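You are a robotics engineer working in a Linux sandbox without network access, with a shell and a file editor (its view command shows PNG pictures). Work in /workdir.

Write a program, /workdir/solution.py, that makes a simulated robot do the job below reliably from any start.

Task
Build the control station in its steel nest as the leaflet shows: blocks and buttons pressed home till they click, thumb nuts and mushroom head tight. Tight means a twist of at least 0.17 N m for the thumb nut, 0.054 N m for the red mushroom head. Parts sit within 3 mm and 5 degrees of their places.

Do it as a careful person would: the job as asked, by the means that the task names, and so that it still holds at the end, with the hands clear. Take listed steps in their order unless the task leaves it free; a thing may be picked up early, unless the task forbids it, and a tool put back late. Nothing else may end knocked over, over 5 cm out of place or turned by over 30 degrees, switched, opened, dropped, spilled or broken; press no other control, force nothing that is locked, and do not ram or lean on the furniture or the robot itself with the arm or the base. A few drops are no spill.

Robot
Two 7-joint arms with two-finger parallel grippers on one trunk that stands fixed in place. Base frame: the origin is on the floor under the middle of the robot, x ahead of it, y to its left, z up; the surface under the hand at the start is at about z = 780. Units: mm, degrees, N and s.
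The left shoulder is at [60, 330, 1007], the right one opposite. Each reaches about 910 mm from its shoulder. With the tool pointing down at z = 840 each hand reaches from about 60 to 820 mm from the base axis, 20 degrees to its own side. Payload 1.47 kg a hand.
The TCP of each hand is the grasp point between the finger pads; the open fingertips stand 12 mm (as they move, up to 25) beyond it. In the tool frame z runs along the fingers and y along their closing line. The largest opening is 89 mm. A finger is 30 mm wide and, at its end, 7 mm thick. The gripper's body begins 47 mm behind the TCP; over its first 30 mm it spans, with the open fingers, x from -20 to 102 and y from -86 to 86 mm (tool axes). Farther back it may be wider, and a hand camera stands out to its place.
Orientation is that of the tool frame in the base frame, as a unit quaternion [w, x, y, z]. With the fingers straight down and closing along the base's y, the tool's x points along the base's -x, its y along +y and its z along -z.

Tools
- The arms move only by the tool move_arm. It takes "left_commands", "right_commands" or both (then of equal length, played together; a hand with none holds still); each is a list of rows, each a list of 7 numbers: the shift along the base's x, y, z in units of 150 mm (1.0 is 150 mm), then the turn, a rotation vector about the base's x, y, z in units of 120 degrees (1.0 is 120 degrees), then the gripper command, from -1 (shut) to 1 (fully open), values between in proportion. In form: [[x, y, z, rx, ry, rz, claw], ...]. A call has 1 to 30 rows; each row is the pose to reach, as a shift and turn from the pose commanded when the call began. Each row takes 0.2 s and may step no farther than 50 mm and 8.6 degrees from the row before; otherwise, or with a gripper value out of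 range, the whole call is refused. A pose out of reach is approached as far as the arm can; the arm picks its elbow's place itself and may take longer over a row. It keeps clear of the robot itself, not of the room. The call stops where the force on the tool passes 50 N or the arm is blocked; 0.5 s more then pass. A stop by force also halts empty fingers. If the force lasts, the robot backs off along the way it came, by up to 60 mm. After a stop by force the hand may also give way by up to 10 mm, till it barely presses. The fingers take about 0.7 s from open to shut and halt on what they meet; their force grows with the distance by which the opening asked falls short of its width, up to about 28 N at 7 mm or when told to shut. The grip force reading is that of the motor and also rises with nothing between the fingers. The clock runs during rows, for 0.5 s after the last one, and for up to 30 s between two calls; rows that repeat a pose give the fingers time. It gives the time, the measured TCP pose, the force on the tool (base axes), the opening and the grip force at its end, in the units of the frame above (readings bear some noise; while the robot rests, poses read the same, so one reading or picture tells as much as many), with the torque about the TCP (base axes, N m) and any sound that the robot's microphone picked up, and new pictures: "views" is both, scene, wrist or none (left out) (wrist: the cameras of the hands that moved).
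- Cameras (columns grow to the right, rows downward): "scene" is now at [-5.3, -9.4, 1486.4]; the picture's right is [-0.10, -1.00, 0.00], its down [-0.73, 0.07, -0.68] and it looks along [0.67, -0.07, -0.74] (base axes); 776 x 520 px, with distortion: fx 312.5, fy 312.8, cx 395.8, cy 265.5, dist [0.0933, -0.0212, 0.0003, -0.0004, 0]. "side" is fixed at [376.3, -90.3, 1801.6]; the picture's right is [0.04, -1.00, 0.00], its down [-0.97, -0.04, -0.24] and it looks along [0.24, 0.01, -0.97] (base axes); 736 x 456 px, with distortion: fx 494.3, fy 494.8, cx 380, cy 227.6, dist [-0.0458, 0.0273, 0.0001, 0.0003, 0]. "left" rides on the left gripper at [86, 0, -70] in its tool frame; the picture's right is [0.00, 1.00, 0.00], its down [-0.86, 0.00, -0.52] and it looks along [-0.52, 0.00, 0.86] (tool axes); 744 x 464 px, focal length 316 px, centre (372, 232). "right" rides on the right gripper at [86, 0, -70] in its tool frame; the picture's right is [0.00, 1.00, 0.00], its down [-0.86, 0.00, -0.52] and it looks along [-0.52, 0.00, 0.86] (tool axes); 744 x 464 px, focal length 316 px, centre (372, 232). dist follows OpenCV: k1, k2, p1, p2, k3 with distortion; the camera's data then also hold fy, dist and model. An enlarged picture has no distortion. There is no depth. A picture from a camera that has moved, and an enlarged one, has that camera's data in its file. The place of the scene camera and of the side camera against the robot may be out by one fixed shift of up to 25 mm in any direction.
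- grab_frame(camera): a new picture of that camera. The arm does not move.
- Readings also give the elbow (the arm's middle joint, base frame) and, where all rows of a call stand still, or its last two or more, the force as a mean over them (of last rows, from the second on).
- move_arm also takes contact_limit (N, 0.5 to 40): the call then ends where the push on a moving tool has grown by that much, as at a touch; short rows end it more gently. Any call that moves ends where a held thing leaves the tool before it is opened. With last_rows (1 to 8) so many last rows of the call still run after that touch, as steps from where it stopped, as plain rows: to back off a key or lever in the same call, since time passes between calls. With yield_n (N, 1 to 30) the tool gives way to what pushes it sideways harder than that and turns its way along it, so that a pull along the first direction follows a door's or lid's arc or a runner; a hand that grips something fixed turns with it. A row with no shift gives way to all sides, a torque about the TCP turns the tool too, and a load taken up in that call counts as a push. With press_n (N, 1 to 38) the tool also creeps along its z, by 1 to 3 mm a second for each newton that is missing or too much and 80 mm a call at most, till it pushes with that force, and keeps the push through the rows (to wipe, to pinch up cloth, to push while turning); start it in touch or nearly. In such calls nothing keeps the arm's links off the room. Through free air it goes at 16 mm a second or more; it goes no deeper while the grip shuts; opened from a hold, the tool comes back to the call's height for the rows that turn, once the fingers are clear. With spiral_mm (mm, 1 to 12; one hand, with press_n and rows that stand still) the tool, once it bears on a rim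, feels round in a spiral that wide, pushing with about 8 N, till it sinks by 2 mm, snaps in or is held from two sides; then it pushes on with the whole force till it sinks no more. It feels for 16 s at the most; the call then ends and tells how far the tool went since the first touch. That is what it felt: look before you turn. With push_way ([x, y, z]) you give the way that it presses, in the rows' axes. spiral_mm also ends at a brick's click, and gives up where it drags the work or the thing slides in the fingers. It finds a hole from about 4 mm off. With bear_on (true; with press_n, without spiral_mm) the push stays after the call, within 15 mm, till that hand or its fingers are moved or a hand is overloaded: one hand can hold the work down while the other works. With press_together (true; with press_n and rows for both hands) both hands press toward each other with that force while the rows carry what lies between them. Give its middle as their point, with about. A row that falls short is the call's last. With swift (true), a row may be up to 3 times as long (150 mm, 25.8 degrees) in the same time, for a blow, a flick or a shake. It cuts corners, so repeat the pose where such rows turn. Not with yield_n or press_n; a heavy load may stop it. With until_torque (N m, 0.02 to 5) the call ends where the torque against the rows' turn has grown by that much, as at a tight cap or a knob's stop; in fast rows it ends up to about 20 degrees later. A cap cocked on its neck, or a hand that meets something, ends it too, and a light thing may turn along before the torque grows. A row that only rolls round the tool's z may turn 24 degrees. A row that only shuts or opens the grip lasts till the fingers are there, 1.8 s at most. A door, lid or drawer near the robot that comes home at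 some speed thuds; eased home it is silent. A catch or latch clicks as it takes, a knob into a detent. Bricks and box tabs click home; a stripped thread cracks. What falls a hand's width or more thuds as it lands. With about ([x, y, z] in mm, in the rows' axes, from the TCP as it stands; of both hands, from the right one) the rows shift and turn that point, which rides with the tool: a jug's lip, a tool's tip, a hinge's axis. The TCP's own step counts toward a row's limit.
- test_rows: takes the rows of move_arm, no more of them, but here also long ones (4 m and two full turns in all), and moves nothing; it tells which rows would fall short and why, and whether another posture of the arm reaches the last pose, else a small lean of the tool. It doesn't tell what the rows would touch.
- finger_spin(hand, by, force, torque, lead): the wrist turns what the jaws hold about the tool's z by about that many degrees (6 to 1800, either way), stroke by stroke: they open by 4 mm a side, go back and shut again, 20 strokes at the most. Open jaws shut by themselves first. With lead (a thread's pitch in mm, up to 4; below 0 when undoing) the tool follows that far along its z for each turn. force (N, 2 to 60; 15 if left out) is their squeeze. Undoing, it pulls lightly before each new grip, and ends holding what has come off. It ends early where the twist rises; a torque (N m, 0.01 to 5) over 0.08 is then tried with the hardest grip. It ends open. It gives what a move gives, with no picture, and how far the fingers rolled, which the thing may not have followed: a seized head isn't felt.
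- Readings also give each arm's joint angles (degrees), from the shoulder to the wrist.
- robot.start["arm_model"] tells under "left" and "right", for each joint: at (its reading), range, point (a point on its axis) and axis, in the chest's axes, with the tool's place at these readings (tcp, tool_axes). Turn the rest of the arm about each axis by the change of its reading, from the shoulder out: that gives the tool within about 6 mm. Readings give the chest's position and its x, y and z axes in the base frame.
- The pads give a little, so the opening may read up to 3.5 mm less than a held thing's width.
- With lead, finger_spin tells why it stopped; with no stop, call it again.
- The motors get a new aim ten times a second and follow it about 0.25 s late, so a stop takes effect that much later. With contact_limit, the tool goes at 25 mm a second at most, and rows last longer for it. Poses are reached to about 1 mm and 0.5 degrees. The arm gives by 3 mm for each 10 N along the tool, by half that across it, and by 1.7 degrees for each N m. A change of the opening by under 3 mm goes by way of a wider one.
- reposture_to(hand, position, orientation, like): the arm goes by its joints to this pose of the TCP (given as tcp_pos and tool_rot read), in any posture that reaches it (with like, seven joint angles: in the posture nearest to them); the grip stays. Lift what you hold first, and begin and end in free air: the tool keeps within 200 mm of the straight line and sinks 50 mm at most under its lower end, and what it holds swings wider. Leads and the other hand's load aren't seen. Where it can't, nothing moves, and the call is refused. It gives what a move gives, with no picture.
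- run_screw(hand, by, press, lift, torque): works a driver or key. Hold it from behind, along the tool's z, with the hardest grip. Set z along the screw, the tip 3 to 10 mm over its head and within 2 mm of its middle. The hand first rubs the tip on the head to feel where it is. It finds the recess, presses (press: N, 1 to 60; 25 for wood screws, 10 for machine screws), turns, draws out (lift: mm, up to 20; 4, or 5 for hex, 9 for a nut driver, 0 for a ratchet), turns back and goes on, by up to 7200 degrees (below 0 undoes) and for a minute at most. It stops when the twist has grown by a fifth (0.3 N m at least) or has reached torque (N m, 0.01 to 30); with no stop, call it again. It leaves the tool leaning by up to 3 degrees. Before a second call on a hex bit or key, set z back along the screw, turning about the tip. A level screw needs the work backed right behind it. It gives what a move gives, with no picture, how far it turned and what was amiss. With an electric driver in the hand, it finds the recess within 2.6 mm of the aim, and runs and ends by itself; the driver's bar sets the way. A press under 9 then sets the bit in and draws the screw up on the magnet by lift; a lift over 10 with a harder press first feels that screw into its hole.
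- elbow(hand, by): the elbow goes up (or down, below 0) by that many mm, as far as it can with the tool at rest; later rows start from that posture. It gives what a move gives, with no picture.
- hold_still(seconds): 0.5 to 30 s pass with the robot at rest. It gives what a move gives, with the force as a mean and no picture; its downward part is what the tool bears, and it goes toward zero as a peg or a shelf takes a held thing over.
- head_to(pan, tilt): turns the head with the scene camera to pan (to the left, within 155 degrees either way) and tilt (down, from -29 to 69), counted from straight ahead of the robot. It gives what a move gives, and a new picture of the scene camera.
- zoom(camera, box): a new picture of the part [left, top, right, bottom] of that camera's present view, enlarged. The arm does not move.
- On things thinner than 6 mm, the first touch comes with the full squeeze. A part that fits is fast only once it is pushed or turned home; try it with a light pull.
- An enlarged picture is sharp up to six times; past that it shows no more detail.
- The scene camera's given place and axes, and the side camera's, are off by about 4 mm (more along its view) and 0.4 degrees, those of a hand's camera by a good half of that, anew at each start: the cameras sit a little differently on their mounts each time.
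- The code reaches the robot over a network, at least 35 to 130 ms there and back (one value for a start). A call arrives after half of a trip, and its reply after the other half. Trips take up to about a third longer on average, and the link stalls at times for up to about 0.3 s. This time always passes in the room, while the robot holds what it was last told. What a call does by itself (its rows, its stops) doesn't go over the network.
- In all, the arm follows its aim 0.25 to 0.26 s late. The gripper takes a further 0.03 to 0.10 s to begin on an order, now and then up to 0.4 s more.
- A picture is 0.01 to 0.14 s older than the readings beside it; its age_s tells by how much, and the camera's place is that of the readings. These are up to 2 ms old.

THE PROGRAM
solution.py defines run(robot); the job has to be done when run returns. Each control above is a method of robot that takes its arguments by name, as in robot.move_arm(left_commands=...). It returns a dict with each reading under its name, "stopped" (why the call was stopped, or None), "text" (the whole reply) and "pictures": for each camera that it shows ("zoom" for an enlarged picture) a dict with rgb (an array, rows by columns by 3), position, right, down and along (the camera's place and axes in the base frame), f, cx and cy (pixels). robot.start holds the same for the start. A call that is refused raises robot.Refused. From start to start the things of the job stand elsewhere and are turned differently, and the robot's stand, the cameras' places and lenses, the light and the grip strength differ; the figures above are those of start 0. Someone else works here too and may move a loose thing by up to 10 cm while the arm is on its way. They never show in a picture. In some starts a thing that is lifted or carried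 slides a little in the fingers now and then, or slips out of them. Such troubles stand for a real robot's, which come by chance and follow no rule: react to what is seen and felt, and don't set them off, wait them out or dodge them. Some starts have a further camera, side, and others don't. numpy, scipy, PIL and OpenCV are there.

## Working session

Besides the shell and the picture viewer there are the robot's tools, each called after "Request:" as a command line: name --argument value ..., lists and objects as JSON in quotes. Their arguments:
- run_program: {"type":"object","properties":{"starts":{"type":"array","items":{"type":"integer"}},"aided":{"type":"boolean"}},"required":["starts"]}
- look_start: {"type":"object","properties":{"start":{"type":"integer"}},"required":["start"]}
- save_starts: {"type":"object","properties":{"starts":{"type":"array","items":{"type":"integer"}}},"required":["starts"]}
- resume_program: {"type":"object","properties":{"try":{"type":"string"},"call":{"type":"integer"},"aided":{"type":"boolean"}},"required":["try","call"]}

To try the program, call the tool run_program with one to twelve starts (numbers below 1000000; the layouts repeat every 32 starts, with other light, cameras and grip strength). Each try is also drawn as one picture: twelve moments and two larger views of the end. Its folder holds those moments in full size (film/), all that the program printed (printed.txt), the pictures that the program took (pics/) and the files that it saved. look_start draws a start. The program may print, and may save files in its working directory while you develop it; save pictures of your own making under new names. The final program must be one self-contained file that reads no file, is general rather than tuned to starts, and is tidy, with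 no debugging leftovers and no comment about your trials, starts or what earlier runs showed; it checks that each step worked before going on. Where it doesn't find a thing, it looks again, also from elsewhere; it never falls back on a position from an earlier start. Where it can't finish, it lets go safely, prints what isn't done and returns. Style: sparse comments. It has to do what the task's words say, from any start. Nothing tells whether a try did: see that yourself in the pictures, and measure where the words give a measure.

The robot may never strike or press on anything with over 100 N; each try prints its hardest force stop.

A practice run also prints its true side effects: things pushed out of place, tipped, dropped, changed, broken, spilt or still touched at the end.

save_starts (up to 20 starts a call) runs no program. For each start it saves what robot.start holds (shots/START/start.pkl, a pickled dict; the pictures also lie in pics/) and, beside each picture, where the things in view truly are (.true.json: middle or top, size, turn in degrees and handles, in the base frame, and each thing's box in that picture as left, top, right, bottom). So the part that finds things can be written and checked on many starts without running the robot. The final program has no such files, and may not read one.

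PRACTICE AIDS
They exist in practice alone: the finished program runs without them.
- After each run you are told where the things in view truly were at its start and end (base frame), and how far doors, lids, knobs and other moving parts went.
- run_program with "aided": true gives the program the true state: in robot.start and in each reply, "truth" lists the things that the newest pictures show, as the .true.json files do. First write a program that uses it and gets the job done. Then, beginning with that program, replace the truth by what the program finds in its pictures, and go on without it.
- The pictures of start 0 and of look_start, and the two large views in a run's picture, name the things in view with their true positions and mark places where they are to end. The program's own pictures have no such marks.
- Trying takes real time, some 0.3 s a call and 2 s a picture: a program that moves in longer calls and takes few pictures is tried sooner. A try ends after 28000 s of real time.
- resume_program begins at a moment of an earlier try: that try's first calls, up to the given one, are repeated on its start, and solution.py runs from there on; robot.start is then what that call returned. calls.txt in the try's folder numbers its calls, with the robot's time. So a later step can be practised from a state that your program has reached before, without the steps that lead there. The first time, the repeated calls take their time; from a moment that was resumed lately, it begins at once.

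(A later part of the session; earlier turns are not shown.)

```bash
cd /workdir; ls; ls dev; wc -l dev/*.py; cat dev/make.sh; ls runs | tail -5
```

```text
dev
dev_033
pics
runs
shots
solution.py
start0
a_base.py
b_shapes.py
c_vision.py
clash.py
clean.py
d_arm.py
dims.py
dims2.py
e1.py
e2.py
e3.py
e4.py
e5.py
e6.py
e7.py
e8.py
e_bench.py
f_plan.py
g_task.py
geo0.py
lg.sh
lib.py
make.sh
mkresume.py
mont.py
mounts.pkl
old_arm.py
r0.py
show.py
top.py
tri.py
v1.py
x0.py
x1.py
x2.py
x3.py
z_debug.py
   110 dev/a_base.py
   277 dev/b_shapes.py
   424 dev/c_vision.py
    15 dev/clash.py
  1881 dev/clean.py
   162 dev/d_arm.py
   103 dev/dims.py
     9 dev/dims2.py
    19 dev/e1.py
    19 dev/e2.py
    16 dev/e3.py
    24 dev/e4.py
    24 dev/e5.py
    13 dev/e6.py
    31 dev/e7.py
    45 dev/e8.py
   149 dev/e_bench.py
   188 dev/f_plan.py
   571 dev/g_task.py
    66 dev/geo0.py
    25 dev/lib.py
    18 dev/mkresume.py
    11 dev/mont.py
   129 dev/old_arm.py
    56 dev/r0.py
    41 dev/show.py
    20 dev/top.py
    32 dev/tri.py
     7 dev/v1.py
    73 dev/x0.py
    32 dev/x1.py
    62 dev/x2.py
    75 dev/x3.py
   124 dev/z_debug.py
  4851 total
cd /workdir; cat dev/[a-g]_*.py > dev/clean.py; if [ "$1" = clean ]; then cp dev/clean.py solution.py; else cat dev/clean.py dev/z_debug.py $1 > solution.py; fi; python3 -c "import solution" && wc -l solution.py
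python3 /workdir/dev/clash.py
046_start11
047_start11
048_start11
049_start11
050_start11
```

```bash
cd /workdir; cat dev/g_task.py | sed -n 1,420p
```

```text
# ---------------------------------------------------------------- the job

class Step:
    """A part's seat on its base; it meets the base at entry over that seat, and a thread begins at thread."""

    def __init__(self, shape, base, offset, entry, hover=42, push=8, click=False, thread=0, pitch=0, torque=0, claw=0):
        self.shape, self.base, self.offset, self.entry, self.hover = shape, base, offset, entry, hover
        self.push, self.click, self.thread, self.pitch, self.torque = push, click, thread, pitch, torque
        self.claw, self.part, self.progress, self.done = claw, None, 0, False

    def seat(self, bench):
        return bench.placed(self.base).pose @ self.offset


def leaflet():
    return [Step(BOX, NEST, Pose([0, 0, 10]), 8),
            *[Step(BLOCKS[colour], BOX, Pose([x, 0, 4]), 7, push=15, click=True) for colour, x in PLACES.items()],
            *[Step(GLAND, BOX, upright([104.5 * end, 0, 10], 90 - 90 * end), 20, push=6) for end in (1, -1)],
            Step(COVER, BOX, Pose([0, 0, 30]), 17, hover=48),
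            *[Step(NUT, COVER, Pose([x, 0, 22]), 14, push=3, thread=6, pitch=1, torque=0.18) for x in STUDS],
            *[Step(BUTTONS[colour], COVER, Pose([x, 0, 12]), 10, push=14, click=True) for colour, x in PLACES.items()],
            # Only just gripped: a firm hand on the head would work the actuator out of its catch.
            Step(MUSHROOM, BUTTONS[RED], Pose([0, 0, 28]), 13, push=1.5, thread=7.5, pitch=1.25, torque=0.08, claw=39)]


SURVEY_BOX = 140, 0, 604, 289
STATIONS = [((560, 480, 320), -90, 0), ((560, 300, 320), -90, 0), ((530, 130, 320), -90, 0), ((470, 130, 260), 15, -20),
            ((530, 150, 320), 90, 0), ((560, 350, 320), 90, 0), ((480, 380, 260), 45, -20)]
FAR_STATIONS = [((480, 380, 300), 40, -48), ((480, 130, 300), 10, -48)]
FEEL_AROUND = np.vstack([radius * rim(1, 0.5)[start::step, :2] for radius, start, step in ((0.8, 0, 3), (1.6, 1, 2), (2.4, 0, 1))])
TORQUE_NOISE, COLLAR_TOP = 0.09, 24


class Scout:
    """Moves the hands about, and keeps the map of the bench up to date."""

    def __init__(self, robot):
        self.bench, self.leads, self.sounds = Bench(), [], []
        self.arms = [Arm(robot, name, self.sounds) for name in ("left", "right")]

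    def park(self, arm):
        if not arm.pose.near(arm.rest, 10, 10):
            arm.move(*route(arm, Room(self.bench), arm.rest))
            if arm.elbow_aside > 60:
                arm.take_posture(arm.rest)

    def go(self, arm, goal):
        for other in self.arms:
            if other is not arm:
                self.park(other)
        room = Room(self.bench)
        arm.move(*route(arm, room, room.lifted(arm, goal)))
        if arm.elbow_aside > 150:
            arm.lift_elbow()

    def stereo_views(self, arm, pose):
        arm.claw, views = FULL_OPENING, []
        for side in (-1, 1):
            self.go(arm, pose.shifted(side * pose.R @ CAMERA.R @ [26, 14, 0]))
            views.append(arm.view(SURVEY_BOX))
        return views

    def tour(self, shift=(0, 0, 0)):
        """Pairs of views down on the bench, and across it."""
        views, far_views = [], []
        for arm in self.arms:
            for stations, taken in ((STATIONS, views), (FAR_STATIONS, far_views)):
                for (x, y, z), yaw, lean in stations:
                    place = vec(x, y * arm.side, self.bench.height + z) + shift
                    taken += self.stereo_views(arm, tool_pose(place, yaw * arm.side, lean))
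        return views, far_views

    def finger_close_up(self, arm):
        for yaw in (-50, 50, -90):
            self.go(arm, tool_pose([430, 250 * arm.side, self.bench.height + 150], yaw * arm.side))
            view = arm.look(arm.pose(vec(*product((-15, 15), (-59, 59), (-22, 14)))), margin=18)
            view.fingers = Thing(finger_shape(FULL_OPENING), view.tool)
            if calibrate_on_fingers(view) > 0.75:
                return view
        raise Trouble("the hand camera does not show its fingers clearly")

    def get_ready(self):
        bench = self.bench
        for arm in self.arms:
            arm.grip(FULL_OPENING)
            arm.take_posture(arm.rest)
        close_ups = [self.finger_close_up(arm) for arm in self.arms]
        views, far_views = self.tour()
        for arm in self.arms:
            balance(arm.lens, [view for view in views if view.lens is arm.lens])
        bench.search(views, WORK_AREA)
        for rough, reaches in ((True, (6, 4, 3, 2, 1.5)), (False, (2, 1.5, 1))):
            level = [bench.laid(thing) for thing in bench.things
                     if thing.shape not in TRAYS and (rough or thing.level)]
            bench.height += calibrate(close_ups, views, level, reaches)
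            bench.review(views)
        self.take_stock(views, far_views)

    def take_stock(self, views, far_views):
        self.bench.search(views, WORK_AREA)
        self.bench.map_out(views, far_views)
        self.leads = self.bench.lumps()[-5:]

    def look_around(self, point):
        arm = min(self.arms, key=lambda arm: np.linalg.norm(point - arm.shoulder))
        out = (point - arm.shoulder) * [1, 1, 0]
        place = arm.shoulder + unit(out) * np.clip(np.linalg.norm(out) - 30, 350, 580)
        place[0], place[2] = max(place[0], 340), self.bench.height + 250
        return [view for turn in (-60, 60) for view in self.stereo_views(arm, tool_pose(place, bearing(out) + turn))]

    def lose(self, part):
        for group in (self.bench.loose, self.bench.built):
            if part in group:
                group.remove(part)
        self.leads.append(part.middle)

    def find(self, shape):
        """Follows up the leads on all that is missing, and if need be tours the bench again from other places."""
        bench = self.bench
        for shift in ((-40, 0, -30), (20, 0, 30), None):
            while self.leads and bench.missing():
                point = self.leads.pop()
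                views = self.look_around(point)
                bench.review(views)
                for fallen in (False, True):
                    if bench.missing():
                        bench.search(views, (point[:2] - 170, point[:2] + 170), fallen)
            self.leads.clear()
            if any(thing.shape is shape for thing in bench.loose + bench.fixed):
                return
            if shift:
                views, far_views = self.tour(shift)
                bench.review(views)
                self.take_stock(views, far_views)
                self.leads += [thing.middle for thing in bench.built[:1]]
        raise Trouble(f"the {shape.name} was not found")


class Handler(Scout):
    """Picks parts up and puts them down."""

    def confirm(self, arm, part):
        """Refits the part in a close picture."""
        view, others = arm.look(part.cloud, margin=25), self.bench.around(part)
        found = self.bench.refined(part, [view] + part.views[:4] * (not part.level), others)
        if judge(found, [view], others)[0] < CERTAIN:
            found = best([self.bench.refined(part, [view], others), self.bench.best_turned(part, [view])])
        if found.score < SURE:
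            self.bench.refuted.append(part)
            self.lose(part)
            raise Trouble("it is not where it was")
        part.adopt(found)

    def sight_load(self, arm, view):
        """Updates where the part sits in the fingers; True if the picture shows it clearly."""
        shape, pose, axes = arm.held.shape, view.tool @ arm.held.pose, about_z(tool_yaw(view.tool))
        found = fit(Thing(shape, pose), [view], (1.5, 0.5, 0.05, 0.05, 0.05, 1), (), (2.5, 1.5, 1, 0.7), axes)
        if not found.pose.near(pose, 0.5, 1) or not 0 < arm.held.edge_score < found.edge_score + 0.1:
            starts = [nudged(pose, np.r_[0, 0, -drop, turn * axes[:, 1]], view.tool([0, 0, 15]))
                      for drop, turn in product((0, 4), (0, -10, 10))]
            free = [fit(Thing(shape, start), [view], (3, 0.5, 3, 2, 8, 1), (), axes=axes) for start in starts]
            found = plainer(found, max(free, key=lambda thing: thing.edge_score))
        if found.edge_score > SURE:
            arm.held.pose, arm.held.edge_score = view.tool.inverse() @ found.pose, found.edge_score
        view.loads.append(Thing(shape, view.tool @ arm.held.pose))
        return found.edge_score > SURE

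    def pick(self, part, transfer, claw):
        arm, grip = transfer.arm, transfer.grip
        planned = part.pose @ transfer.pick_spin @ grip.pose
        arm.claw = grip.opening
        self.go(arm, planned.raised(HOVER))
        self.confirm(arm, part)
        pose = part.pose @ transfer.pick_spin
        tool = pose @ grip.pose
        if not tool.near(planned, 12, 15) or effort(arm, tool) + Room(self.bench, part).crowding(tool, grip) == np.inf:
            raise Trouble("it needs another grip")
        arm.settle(tool.raised(HOVER - 10), 0.8, 2)
        if arm.feel(tool, 4) and not arm.pose.near(tool, 3, 3):
            self.lose(part)
            raise Trouble("something is in the way of the fingers")
        if not arm.pose.near(tool, 1.5, 2):
            arm.feel(tool, 4)
        arm.grip(0)
        if abs(arm.width - grip.width + 1) > 3.5:
            self.lose(part)
            raise Trouble("the fingers missed it")
        if claw:
            arm.grip(grip.opening)
            arm.grip(claw)
        x, _, z = arm.pose.inverse()(pose.p)
        self.bench.loose.remove(part)
        arm.held = Thing(part.shape, Pose([x, 0, z], grip.pose.R.T))
        if not self.sight_load(arm, arm.look(part.cloud)) or arm.feel(arm.aim.raised(22), 10):
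            self.lose(self.let_go(arm))
            raise Trouble("the fingers have no good hold")

    def let_go(self, arm, play=7):
        part, arm.held = arm.load, None
        arm.grip(arm.width + play)
        return part

    def put_down(self, arm, pose):
        self.go(arm, pose.raised(HOVER) @ arm.held.pose.inverse())
        clear = self.sight_load(arm, arm.look(arm.load.cloud))
        tool = pose @ arm.held.pose.inverse()
        arm.feel(tool.raised(-5), 3)
        early = arm.pose.p[2] - tool.p[2]
        if early > 12 and not arm.tried[arm.held]:
            arm.tried[arm.held] += 1
            self.bench.bare[np.linalg.norm(self.bench.bare[:, :2] - pose.p[:2], axis=1) < 60, 2] = 0
            raise Trouble("the spot is taken")
        part = self.bench.laid(self.let_go(arm))
        self.bench.loose.append(part)
        if early > 4 or not clear:
            self.lose(part)
        arm.move(arm.aim.raised(HOVER), step=20)

    def empty_hands(self):
        for arm in self.arms:
            if arm.held and arm.claw:
                arm.grip(0)
            if arm.held and arm.width < 10:
                self.lose(self.let_go(arm))
            elif arm.held:
                room, shape, hold = Room(self.bench), arm.held.shape, arm.held.pose.inverse()
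                rests = [max(shape.rests, key=lambda rest: rest[2] @ arm.load.pose.R[2])]
                poses = (spot @ spin for spot in free_spots(room, shape, arm.pose.p, rests) for spin in spins(shape))
                fitting = (pose for pose in poses if effort(arm, pose @ hold) < 2 and room.for_arm(arm, pose @ hold) > 1)
                self.put_down(arm, next(fitting, self.bench.laid(arm.load).pose))
            elif arm.claw == 0:
                arm.grip(arm.width + 8)

    def relay(self, part, seat=None):
        """A move to a free spot: upright and in reach of the seat, or on its side if it stands on its head."""
        room, shape, overturned = Room(self.bench, part), part.shape, part.pose.tilt > 135
        source, goal = Site(room, shape, part.pose), seat and Site(room, shape, seat)
        near = (part.pose.p + seat.p) / 2 if seat and part.pose.tilt < 45 else part.pose.p
        for spot in islice(free_spots(room, shape, near, shape.rests[1:-1] if overturned else shape.rests[:1]), 60):
            stop = Site(room, shape, spot)
            if overturned or not seat or best_transfer(self.arms, stop, goal, 9):
                there = best_transfer(self.arms, source, stop, 24)
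                if there:
                    return there
        return None

    def plan(self, shape, seat):
        """The next move: a part to its seat, or to a spot from where it can get there, or a neighbour out of its way."""
        parts, moves = [thing for thing in self.bench.loose if thing.shape is shape], []
        for part in parts:
            room = Room(self.bench, part)
            direct = best_transfer(self.arms, Site(room, shape, part.pose), Site(room, shape, seat), 14)
            relay = None if direct and direct.cost < 9 else self.relay(part, seat)
            moves += [(move.cost + 5 * (move is relay), part, move, move is direct) for move in (direct, relay) if move]
        if moves:
            return min(moves, key=first)[1:]
        centres = vec(seat.p, *[part.middle for part in parts])
        for distance, other in sorted(((gap(other.cloud, centres, centres), other) for other in self.bench.loose), key=first):
            relay = distance < 60 and other not in parts and self.relay(other)
            if relay:
                return other, relay, False
        for part in parts:
            self.bench.refuted.append(part)
            self.lose(part)
        raise Trouble("no hand can get hold of it")


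class Fitter(Handler):
    """Puts the parts in their places."""

    def sight_seat(self, step, views):
        base = self.bench.placed(step.base)
        found = fit(base, views, (1.5, 1.5, 0.05, 0.05, 0.05, 0.3), self.bench.around(base), (4, 2.5, 1.5, 1, 0.7))
        return (found if found.edge_score > SURE else base).pose @ step.offset

    def feel_in(self, arm, step, seat):
        """Slides the part about under a light push till it sinks in; True if it did."""
        push = min(3, step.push)
        arm.press(push, rows=6)
        for offset in FEEL_AROUND:
            miss = arm.load.pose.p - seat.p
            if miss[2] < step.entry - 2.8:
                return True
            caught = miss[2] < step.entry - 1.5 or np.linalg.norm(arm.force[:2]) > 5
            arm.press(push, rows=3, slide=0.15 * arm.force[:2] if caught else np.clip(offset - miss[:2], -2, 2))
        return False

    def enter(self, arm, step, transfer):
        """Brings the held part over its seat and lowers it in; gives the seat as seen from close by."""
        def tool(height):
            return (seat @ transfer.goal_spin).raised(height) @ arm.held.pose.inverse()

        def sight():
            views.append(arm.look(arm.load.cloud, window))
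            if not self.sight_load(arm, views[-1]):
                raise Trouble("it sits badly in the fingers")
            return self.sight_seat(step, views)

        seat, views, aside = step.seat(self.bench), [], min(70, step.shape.radius + 12)
        window = self.bench.placed(step.base).cloud
        window = window[np.linalg.norm(window - seat.p, axis=1) < step.shape.radius + 35]
        self.go(arm, min((tool(step.hover) @ Pose([0, y, 0]) for y in (-aside, aside)), key=arm.strain))
        seat = sight()
        for _ in range(2):
            if effort(arm, tool(step.thread)) + Room(self.bench).crowding(tool(step.thread), transfer.grip) == np.inf:
                raise Trouble("it cannot be put in with this hold")
            arm.move(tool(step.hover))
            arm.move(tool(step.entry + 5), step=15)
            seat = sight()
            arm.settle(tool(step.entry + 3))
            if self.feel_in(arm, step, seat):
                return seat
            arm.move(tool(step.entry + 8), step=15)
            seat = sight()
        raise Trouble("it does not go in")

    def push_home(self, arm, step, seat, clicks):
        for push in (step.push, step.push + 10 * step.click, step.push + 18 * step.click):
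            arm.press(push, rows=8)
            down = arm.load.pose.p[2] - seat.p[2] < step.thread + 2.5
            if self.sounds.count("snap") > clicks if step.click else down:
                return
        arm.press(1)
        if not step.click or not arm.feel(arm.aim.raised(8), 5) or not down:
            arm.feel(arm.aim.raised(step.entry + 5), 10)
            if arm.stopped:
                self.lose(self.let_go(arm))
            raise Trouble("it does not go home")

    def seated(self, step, part, views, height):
        """The part as the views show it, if that is at this height over its seat."""
        seat, others = step.seat(self.bench).raised(height), self.bench.around(part)
        expected = min((seat @ spin for spin in spins(step.shape)), key=lambda pose: np.linalg.norm(pose.R - part.pose.R))
        found = fit(Thing(step.shape, expected), views, (1, 1, 0.3, 0.3, 0.3, 1), others, (2.5, 1.5, 1))
        return found if found.score > DOUBTFUL and found.pose.near(expected, 2.8, 4) else None

    def verify(self, arm, step, part, height=0):
        arm.move(arm.aim.raised(50), step=20)
        return (self.seated(step, part, [arm.look(part.cloud, margin=40)], height)
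                or self.seated(step, part, self.look_around(part.middle), height))

    def install(self, arm, step, transfer):
        clicks = self.sounds.count("snap")
        self.push_home(arm, step, self.enter(arm, step, transfer), clicks)
        part = self.let_go(arm, transfer.grip.opening - transfer.grip.width)
        step.part = self.verify(arm, step, part, step.thread) or (part if step.click else None)
        if step.part is None:
            self.lose(part)
            raise Trouble("it is not in its place")
        self.bench.built.append(step.part)
        step.progress, step.done = 0, not step.thread


class Builder(Fitter):
    """Tightens the threaded parts, and works through the leaflet."""

    def __init__(self, robot):
        super().__init__(robot)
        self.steps = leaflet()

    @property
    def popped(self):
        return self.sounds[-1:] == ["pop"]

    def widest_stroke(self, step, choice):
        """The arm, the grip and the yaws between which the part is best turned."""
        room, place, strokes = Room(self.bench, step.part), step.seat(self.bench).p, []
        for arm, grip in product(self.arms, [grip for grip in choice if grip.centred and grip.cost < 4]):
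            yaws = bearing(place - arm.shoulder) + 180 + np.arange(145, -146, -10)
            tools = [upright(place, yaw) @ grip.pose for yaw in yaws]
            costs = [max(effort(arm, tool), room.crowding(tool, grip) - 6) for tool in tools]
            for free, run_of in groupby(zip(costs, yaws), key=lambda pair: pair[0] < np.inf):
                own_costs, own_yaws = zip(*run_of)
                if free and len(own_yaws) > 4:
                    cost = 60 / len(own_yaws) + np.mean(own_costs) + grip.cost + arm.tried[step]
                    strokes.append((cost + arm.pose.near(arm.rest, 10, 10), arm, grip, own_yaws[0], own_yaws[-1]))
        if not strokes:
            raise Trouble("no hand can turn it")
        _, arm, grip, start, end = min(strokes, key=first)
        place = step.part.pose.p * [1, 1, 0] + place * UP
        about = None if grip.pose.tilt > 179 else place
        arm.claw, tool = grip.opening, upright(place, start) @ grip.pose
        self.go(arm, tool.raised(step.thread + 30))
        return arm, grip, tool, start - end if about is None else min(start - end, 240), about

    def tighten(self, arm, step, most, about):
        """Turns on in small steps; True as soon as the readings leave no doubt that it is tight."""
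        twists = []
        for _ in range(int(most / 2.5)):
            arm.turn(2.5, about)
            twists.append(arm.torque[2])
            if any(np.mean(twists[-n:]) - TORQUE_NOISE / np.sqrt(n) > step.torque for n in range(1, len(twists) + 1)):
                return True
            if len(twists) > 11 and np.mean(twists[-12:]) < 0.3 * step.torque:
                break
        return False

    def check_down(self, arm, step, tight):
        """Looks how far down its thread the part is."""
        down = self.verify(arm, step, step.part)
        if down:
            step.part.adopt(down)
            step.progress = max(step.progress, 0.7)
        elif any(self.verify(arm, step, step.part, height) for height in (step.thread, step.thread / 2)):
            step.progress = min(step.progress, 0.3)
        else:
            self.lose(step.part)
            step.part = None
        if not (down and tight):
            arm.tried[step] += 1
            raise Trouble("it is not tight")

    def screw_nut(self, step):
        """Turns the nut down its thread stroke by stroke, and the last bit gently."""
        arm, grip, tool, span, about = self.widest_stroke(step, GRIPS[step.shape])
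        needed, felt, tight = 360 * step.thread / step.pitch, False, False
        for count in range(int((needed + 1440) / span)):
            arm.settle(tool.raised(max(0, step.thread * (1 - step.progress) - 0.5)), 0.6, 2)
```

```bash
cd /workdir; cat dev/g_task.py | sed -n 420,600p
```

```text
            arm.settle(tool.raised(max(0, step.thread * (1 - step.progress) - 0.5)), 0.6, 2)
            arm.grip(0)
            if abs(arm.width - grip.width) > 4:
                break
            tight = felt and self.tighten(arm, step, min(100, span), about)
            if tight:
                break
            if not felt:
                if count == 0:
                    arm.press(step.push, rows=4)
                arm.turn(span, about, until_torque=0.62 * step.torque)
            stroke = (tool_yaw(tool) - tool_yaw(arm.pose) + 10) % 360 - 10
            step.progress += stroke / needed
            felt = not felt and step.progress > (0.6 if "torque" in arm.stopped else 1.25)
            arm.grip(grip.opening)
            arm.turn(-max(stroke, 1), about)
        arm.grip(grip.opening)
        self.check_down(arm, step, tight)
        step.done = True

    def spin_head(self, step):
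        """Spins the head down under the shut fingertips, which slip before they can lever the actuator out."""
        arm, _, tool, span, about = self.widest_stroke(step, FINGERTIPS)
        heights, push = [step.thread + 1], step.push
        while len(heights) < 45 and push < 5 and not self.popped:
            arm.settle(tool.raised(heights[-1] + 2.5), 0.6, 2)
            arm.press(push)
            arm.turn(span, about, press_n=push, push_way=[0, 0, -1])
            heights.append(arm.pose.p[2] - tool.p[2])
            arm.move(arm.aim.raised(4))
            if len(heights) > 3 and min(heights[:-2]) - min(heights[-2:]) < 0.3:
                if heights[-1] < 1.2:
                    break
                push += 0.4
            arm.turn(-span, about)
        step.progress = 0.9 if self.popped else 1
        arm.move(arm.aim.raised(25), step=10)

    def nip_head(self, step):
        """Tightens the head with fingers that only just grip it."""
        arm, grip, tool, span, about = self.widest_stroke(step, GRIPS[step.shape])
        tight = False
        for _ in range(6):
            arm.settle(tool, 0.4, 3)
            arm.grip(step.claw - 0.8)
            arm.turn(min(120, span - 25), about, until_torque=step.torque)
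            tight = "torque" in arm.stopped
            if tight:
                arm.turn(25, about)
            arm.grip(grip.opening)
            if tight or self.popped:
                break
        self.check_down(arm, step, tight or self.popped)
        step.done = not self.popped

    def collar_reaches(self, step):
        """Ways for a hand on its side to the actuator's collar, the best first."""
        collar = (step.seat(self.bench) @ step.offset.inverse())([0, 0, COLLAR_TOP + 2])
        if step.part:
            collar[:2] = step.part.pose.p[:2]
        room = Room(self.bench, self.bench.placed(step.base), step.part)
        across, reaches = self.bench.placed(COVER).pose.yaw + 90, []
        for arm, back, aside, lean in product(self.arms, (0, 180), (0, -15, 15, -30, 30), (72, -72)):
            heading = across + back + aside
            inside = slanted_pose(collar, heading, lean).shifted(-8 * about_z(heading)[:, 0])
            outside = inside.shifted(-35 * about_z(heading)[:, 0])
            way = [outside.at_height(arm.rest.p[2]), outside.raised(100), outside.raised(50), outside, inside]
            gap_left = min(room.for_hand(pose, FULL_OPENING, FULL_OPENING) for pose in way)
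            stretch, twist, bend = arm.posture(inside)
            cost = arm.strain(inside) + abs(aside) / 30 + abs(twist) / 60 + abs(bend - 75) / 40 + abs(stretch - 440) / 100
            if gap_left > LEAST_GAP and 260 < stretch < 580 and cost < np.inf:
                reaches.append((cost + 12 / gap_left + 3 * arm.tried[back, aside, lean], arm, way, (back, aside, lean)))
        return sorted(reaches, key=first)

    def press_collar(self, step):
        """Clicks the actuator home again, with one fingertip on its collar."""
        for arm in self.arms:
            self.park(arm)
        for _, arm, (above, *_, outside, inside), choice in self.collar_reaches(step):
            arm.tried[choice] += 1
            arm.grip(FULL_OPENING)
            if attempt("turning the hand", arm.take_posture, above) and arm.reaches(outside, inside, inside.raised(-25)):
                break
        else:
            raise Trouble("no hand can reach the loose actuator")
        try:
            arm.move(outside.raised(60))
            if arm.feel(outside, 4) or not arm.pose.near(outside, 4, 3):
                raise Trouble("something is in the way of the hand")
            arm.settle(outside)
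            arm.feel(inside, 2.5)
            touch = arm.pose.shifted(0.5 * unit(outside.p - inside.p))
            for depth in (8, 14, 18, 22, 25):
                if self.popped and arm.force[2] < 20:
                    arm.move(touch.raised(-depth), step=4)
            arm.move(touch.shifted(1.5 * unit(outside.p - inside.p)).raised(-4), step=4)
            arm.move(outside, step=8)
        finally:
            arm.move(arm.aim.at_height(above.p[2]))
            arm.take_posture(arm.rest)
        if self.popped:
            raise Trouble("the actuator did not click home again")

    def advance(self, step):
        self.empty_hands()
        if step.shape is MUSHROOM and self.popped:
            return self.press_collar(step)
        if step.part:
            return (self.screw_nut if step.shape is NUT else self.spin_head if step.progress < 1 else self.nip_head)(step)
        self.find(step.shape)
        part, transfer, direct = self.plan(step.shape, step.seat(self.bench).raised(step.thread))
        transfer.arm.tried[transfer.grip] += 1
        self.pick(part, transfer, step.claw * direct)
        if direct:
            self.install(transfer.arm, step, transfer)
        else:
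            self.put_down(transfer.arm, transfer.goal)
        transfer.arm.tried[transfer.grip] -= 1

    def build(self):
        self.get_ready()
        self.find(NEST)
        for step in self.steps:
            for _ in range(14):
                if not step.done:
                    attempt(step.shape.name, self.advance, step)
            if not step.done:
                break

    def stand_clear(self):
        self.empty_hands()
        for arm in self.arms:
            self.park(arm)


def attempt(what, action, *arguments):
    try:
        action(*arguments)
        return True
    except Trouble as trouble:
        print(f"{what}: {trouble}")
        return False


def run(robot):
    builder = Builder(robot)
    attempt("looking over the bench", builder.build)
    for _ in range(3):
        if attempt("standing clear", builder.stand_clear):
            break
    left = [step.shape.name for step in builder.steps if not step.done]
    print("Not done: " + ", ".join(left) if left else "The control station is built.")
```

```bash
cd /workdir; cat dev/d_arm.py; cat /tmp/common.py; cat /tmp/x.py
```

```text
# ---------------------------------------------------------------- arms

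class Arm:
    def __init__(self, robot, name, sounds):
        self.robot, self.name, self.sounds = robot, name, sounds
        self.side = 1 if name == "left" else -1
        self.shoulder = vec(*robot.start["chest position"]) + (60, 330 * self.side, 0)
        self.rest = tool_pose([330, 430 * self.side, 1090], -90 * self.side)
        self.lens, self.camera_offsets = Lens(), []
        self.claw, self.held, self.tried = FULL_OPENING, None, Counter()
        self.read(robot.start)

    def call(self, control, **arguments):
        try:
            reply = getattr(self.robot, control)(**arguments)
        except self.robot.Refused as refusal:
            raise Trouble(f"the robot refused: {refusal}") from refusal
        self.sounds += re.findall(r"\b(?:snap|pop)\b", reply["text"])
        return reply

    def read(self, reply, aim=None):
        """Takes in the readings, and averages them into an estimate of the commanded pose."""
        w, x, y, z = reply[self.name + "_tool_rot"]
        self.pose = Pose(reply[self.name + "_tcp_pos"], Rotation.from_quat([x, y, z, w]).as_matrix())
        self.force = vec(*reply[self.name + "_contact_force"])
        self.torque = vec(*reply[self.name + "_wrist_torque"])
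        self.elbow = vec(*reply[self.name + "_elbow"])
        self.width = reply[self.name + "_gripper_width"]
        self.twist = self.side * reply[self.name + "_joint angles"][6]
        self.stopped = reply["stopped"] or ""
        if aim is None or self.stopped or not self.pose.near(aim, 3, 1.5):
            self.aim, self.trust = self.pose, 1
            return
        self.trust = min(self.trust + 1, 4)
        turn = rot(rotvec_of(self.pose.R @ aim.R.T) / self.trust)
        self.aim = Pose(aim.p + (self.pose.p - aim.p) / self.trust, turn @ aim.R)

    @property
    def load(self):
        return Thing(self.held.shape, self.pose @ self.held.pose)

    def posture(self, pose):
        """With the elbow up: the distance from shoulder to wrist, and the wrist's twist and bend."""
        z = pose.R[:, 2]
        out = pose.p - WRIST_BEHIND * z - self.shoulder
        forearm = unit(unit(out) - 0.9 * UP * np.sqrt(max(0, 1 - (np.linalg.norm(out) / 725) ** 2)))
        aside = unit(forearm - (forearm @ z) * z)
        twist = np.degrees(np.arctan2(aside @ pose.R[:, 1], aside @ pose.R[:, 0]))
        return np.linalg.norm(out - WRIST_ASIDE * aside), twist, angle_between(forearm, z)

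    def strain(self, pose):
        """Zero for an easy pose, infinite for one out of reach."""
        stretch, twist, bend = self.posture(pose)
        if not 200 < stretch < WRIST_REACH or abs(twist) > MOST_TWIST or bend < 12 or pose.p[0] < 280:
            return np.inf
        return max(0, stretch - 600) / 15 + max(0, abs(twist) - 130) / 20 + abs(twist) / 400 + max(0, 28 - bend) / 6

    def unwound_yaw(self, pose, twist):
        nominal = twist + 180 + bearing(pose.p - self.shoulder)
        return nominal + wrap(tool_yaw(pose) - nominal)

    def path(self, goals, step=45, turn=8):
        """Poses along straight lines that turn the way the wrist allows."""
        pose, poses = self.aim, []
        yaw = self.unwound_yaw(pose, self.twist)
        for goal in goals:
            if poses and goal.near(pose, 0.1, 0.1):
                continue
            small = goal.near(pose, 100, 20)
            swing = wrap(tool_yaw(goal) - yaw) if small else self.unwound_yaw(goal, self.posture(goal)[1]) - yaw
            tilt = rotvec_of(about_z(-swing) @ goal.R @ pose.R.T)
            count = int(1 + max(np.linalg.norm(goal.p - pose.p) / step, (abs(swing) + np.linalg.norm(tilt)) / turn))
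            for t in np.arange(1, count + 1) / count:
                poses.append(Pose(pose.p + t * (goal.p - pose.p), about_z(t * swing) @ rot(t * tilt) @ pose.R))
            pose, yaw = goal, yaw + swing
        return poses

    def send(self, shifts, aim=None, **options):
        claw = float(np.clip(2 * self.claw / FULL_OPENING - 1, -1, 1))
        rows = [[float(v) for v in vec(*shift) / ROW_UNITS] + [claw] for shift in shifts]
        self.read(self.call("move_arm", **{self.name + "_commands": rows}, **options), aim)
        if self.held and self.width < 10:
            raise Trouble("it slipped out of the fingers")

    def play(self, poses, **options):
        """Runs the poses as rows; False if the robot stopped on the way."""
        while poses:
            shifts = []
            for pose in poses[:30]:
                turn = rotvec_of(pose.R @ self.aim.R.T)
                if np.linalg.norm(turn) > 150 and shifts:
                    break
                shifts.append((*pose.p - self.aim.p, *turn))
            self.send(shifts, poses[len(shifts) - 1], **options)
            if self.stopped:
                return False
            poses = poses[len(shifts):]
        return True

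    def move(self, *goals, step=45):
        poses = self.path(goals, step)
        if not self.play(poses + poses[-1:]):
            raise Trouble("the arm was stopped: " + self.stopped)

    def reaches(self, *goals):
        rows = [[*(vec(*goal.p - self.aim.p, *rotvec_of(goal.R @ self.aim.R.T)) / ROW_UNITS).tolist(), 1] for goal in goals]
        return "every row is in reach" in self.call("test_rows", **{self.name + "_commands": rows})["text"]

    def settle(self, goal, mm=0.4, tries=3):
        for _ in range(tries):
            self.move(goal, step=20)
            if np.linalg.norm((self.pose.p - goal.p)[:2]) < mm:
                break

    def feel(self, goal, force):
        """Moves till it touches something; True if it did."""
        return not self.play(self.path([goal], 5), contact_limit=force)

    def press(self, force, rows=6, slide=(0, 0)):
        self.send([[*slide, 0, 0, 0, 0]] * rows, press_n=force, push_way=[0, 0, -1])

    def grip(self, opening):
        self.claw = opening
        self.send([[0] * 6] * 2, self.aim)

    def turn(self, degrees, about=None, **options):
        """Turns clockwise: round the tool's own axis, or round an upright axis through a point."""
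        axis, step, pivot = (self.aim.R[:, 2], 23.5, self.aim.p) if about is None else (-UP, 8, about)
        turns = np.outer(np.linspace(0, degrees, int(np.ceil(abs(degrees) / step)) + 1)[1:], axis)
        if about is not None:
            options["about"] = (about - self.aim.p).tolist()
        self.send([(0, 0, 0, *turn) for turn in turns], nudged(self.aim, vec(0, 0, 0, *turns[-1]), pivot), **options)

    def take_posture(self, pose):
        x, y, z, w = Rotation.from_matrix(pose.R).as_quat()
        like = [-self.side * bearing(pose.p - self.shoulder), 0, 0, 110, 0, 65, self.side * self.posture(pose)[1]]
        self.read(self.call("reposture_to", hand=self.name, position=pose.p.tolist(),
                            orientation=[float(v) for v in (w, x, y, z)], like=[float(v) for v in like]))

    @property
    def elbow_aside(self):
        wrist = self.pose.p - WRIST_BEHIND * self.pose.R[:, 2]
        return abs((self.elbow - self.shoulder) @ unit(np.cross(UP, wrist - self.shoulder)))

    def lift_elbow(self):
        self.read(self.call("elbow", hand=self.name, by=200), self.aim)

    def view(self, box):
        picture = self.call("zoom", camera=self.name, box=[int(round(v)) for v in box])["pictures"]["zoom"]
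        self.camera_offsets.append(picture["position"] - self.pose(CAMERA.p))
        return View(picture, self.lens, self.width, self.camera_offsets)

    def look(self, *clouds, margin=14):
        """An enlarged picture that holds these points."""
        local = (self.pose @ CAMERA @ self.lens.mount).inverse()(np.vstack(clouds))
        pixels = PICTURE / 2 + FOCAL * local[:, :2] / np.maximum(local[:, 2:], 20)
        low, high = np.clip(pixels.min(0) - margin, 0, PICTURE), np.clip(pixels.max(0) + margin, 0, PICTURE)
        half = PICTURE / 2 * np.clip(((high - low) / PICTURE).max(), 1 / 4, 1)
        middle = np.clip((low + high) / 2, half, PICTURE - half)
        return self.view([*(middle - half), *(middle + half)])
def head_down(b):
    step=b.steps[-1]; b.bench.loose.clear(); step.part=Thing(MUSHROOM,step.seat(b.bench)); b.bench.built.append(step.part); step.progress=1; return step
def tr(arm):
    r=arm.robot.zoom(camera=arm.name,box=[100,0,644,339]); T={t['name']:t for t in r['truth']}
    return ' '.join('%s %s z%.0f y%.0f t%s|'%(n[-4:],np.round(T[n]['centre'][:2]).astype(int),T[n]['foot_top_z'][0],T[n]['yaw'],T[n].get('tilt')) for n in ('red mushroom head','stop actuator') if n in T)
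def tq(arm,n=6):
    T=[];F=[]
    for _ in range(n):
        r=arm.call('hold_still',seconds=0.5); T.append(r[arm.name+'_wrist_torque']); F.append(r[arm.name+'_contact_force'])
    return 'Tm %s Fm %s'%(np.mean(T,0).round(3).tolist(),np.mean(F,0).round(1))
def fix(b,step):
    for _ in range(3):
        if b.popped: attempt('fix',b.press_collar,step)
DOWN=[0,0,-1]
def slow(arm,to,n=30,**k):
    rows=[[0,0,0,0,0,0,float(2*w/89-1)] for w in np.linspace(arm.claw,to,n+1)[1:]]
    arm.claw=to; arm.read(arm.call('move_arm',**{arm.name+'_commands':rows},**k),arm.aim)
def quick_down(b,step,F=6):
    arm,_,tool,span,about=b.widest_stroke(step,FINGERTIPS); h=8.5; hs=[]
    for i in range(9):
        arm.move(tool.raised(h+3)); arm.press(F,6); arm.turn(span,press_n=F,push_way=DOWN); h=arm.pose.p[2]-tool.p[2]; hs.append(h)
        arm.move(arm.aim.raised(10),step=20)
        if i>7 and hs[-2]-h<0.25: break
        arm.turn(-span)
    say('DOWN',np.round(hs,1),tr(arm)); arm.move(arm.aim.raised(30)); fix(b,step)
def rel(arm):
    r=arm.robot.zoom(camera=arm.name,box=[100,0,644,339]); T={t['name']:t for t in r['truth']}
    h,a=T['red mushroom head'],T['stop actuator']
    return 'REL %.0f ator y%.0f z%.0f t%s %s'%(wrap(h['yaw']-a['yaw']),a['yaw'],a['foot_top_z'][0],a.get('tilt'),np.round(h['centre'][:2]).astype(int))
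def aligned(b,step):
    arm,grip,tool,span,about=b.widest_stroke(step,GRIPS[MUSHROOM]); tool=tool@Pose(R=about_z(100))
    arm.grip(60); arm.move(tool.raised(25)); f=b.seated(step,step.part,[arm.look(step.part.cloud,margin=40)],0)
    if f: step.part.adopt(f); tool.p[:2]=f.pose.p[:2]
    return arm,tool
def twist(arm,deg,drop,n,**k):
    z=arm.aim.R[:,2]; arm.send([(0,0,-drop*t,*(z*deg*t)) for t in np.arange(1,n+1)/n],**k)
def hard(b,step,arm,tool,steps,F=25):
    arm.grip(47); arm.settle(tool.raised(2),0.5,3); arm.grip(0); arm.press(F,8); say('HARD',b.popped,tq(arm,2),rel(arm))
    for d in steps:
        arm.turn(d,press_n=F,push_way=DOWN); say('   STEP',d,b.popped,'T %.2f'%arm.torque[2],tq(arm,3),rel(arm))
    arm.grip(47); say('   OPEN',b.popped,rel(arm)); arm.move(arm.aim.raised(45),step=20)
def across(b,step):
    arm=b.arms[1]; grip=GRIPS[MUSHROOM][0]; place=step.part.pose.p*[1,1,0]+step.seat(b.bench).p*UP
    tool=min((upright(place,b.bench.placed(COVER).pose.yaw+15+k)@grip.pose for k in (0,180)),key=arm.strain)
    arm.claw=60; b.go(arm,tool.raised(25)); f=b.seated(step,step.part,[arm.look(step.part.cloud,margin=40)],0)
    if f: step.part.adopt(f); tool.p[:2]=f.pose.p[:2]
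    return arm,tool
def ny(arm,p):
    r=arm.robot.zoom(camera=arm.name,box=[100,0,644,339]); t=min((t for t in r['truth'] if t['name']=='thumb nut'),key=lambda t:np.linalg.norm(np.array(t['centre'])-p))
    return t['yaw']
def _build(b):
    restore(b); head_down(b); step=b.steps[7]; p=step.part.middle; say('nut',p)
    arm,grip,tool,span,about=b.widest_stroke(step,GRIPS[NUT]); tool=tool@Pose(R=about_z(span/2))
    arm.settle(tool,0.5,3); arm.grip(0); say('start',ny(arm,p))
    def go(d,n,stop=9):
        for _ in range(n):
            arm.turn(d); T0=arm.torque[2]; T=[arm.call('hold_still',seconds=0.5)[arm.name+'_wrist_torque'][2] for _ in range(3)]
            say('STEP',d,'tool %.1f'%tool_yaw(arm.pose),'nut',ny(arm,p),'T0 %.2f T %.3f'%(T0,np.mean(T)))
            if np.mean(T)>stop: break
    go(-2,8); go(-5,8); go(5,6); go(2,25,0.38); go(-2,12)
    arm.grip(grip.opening); arm.move(arm.aim.raised(40))
Builder.build=_build
```

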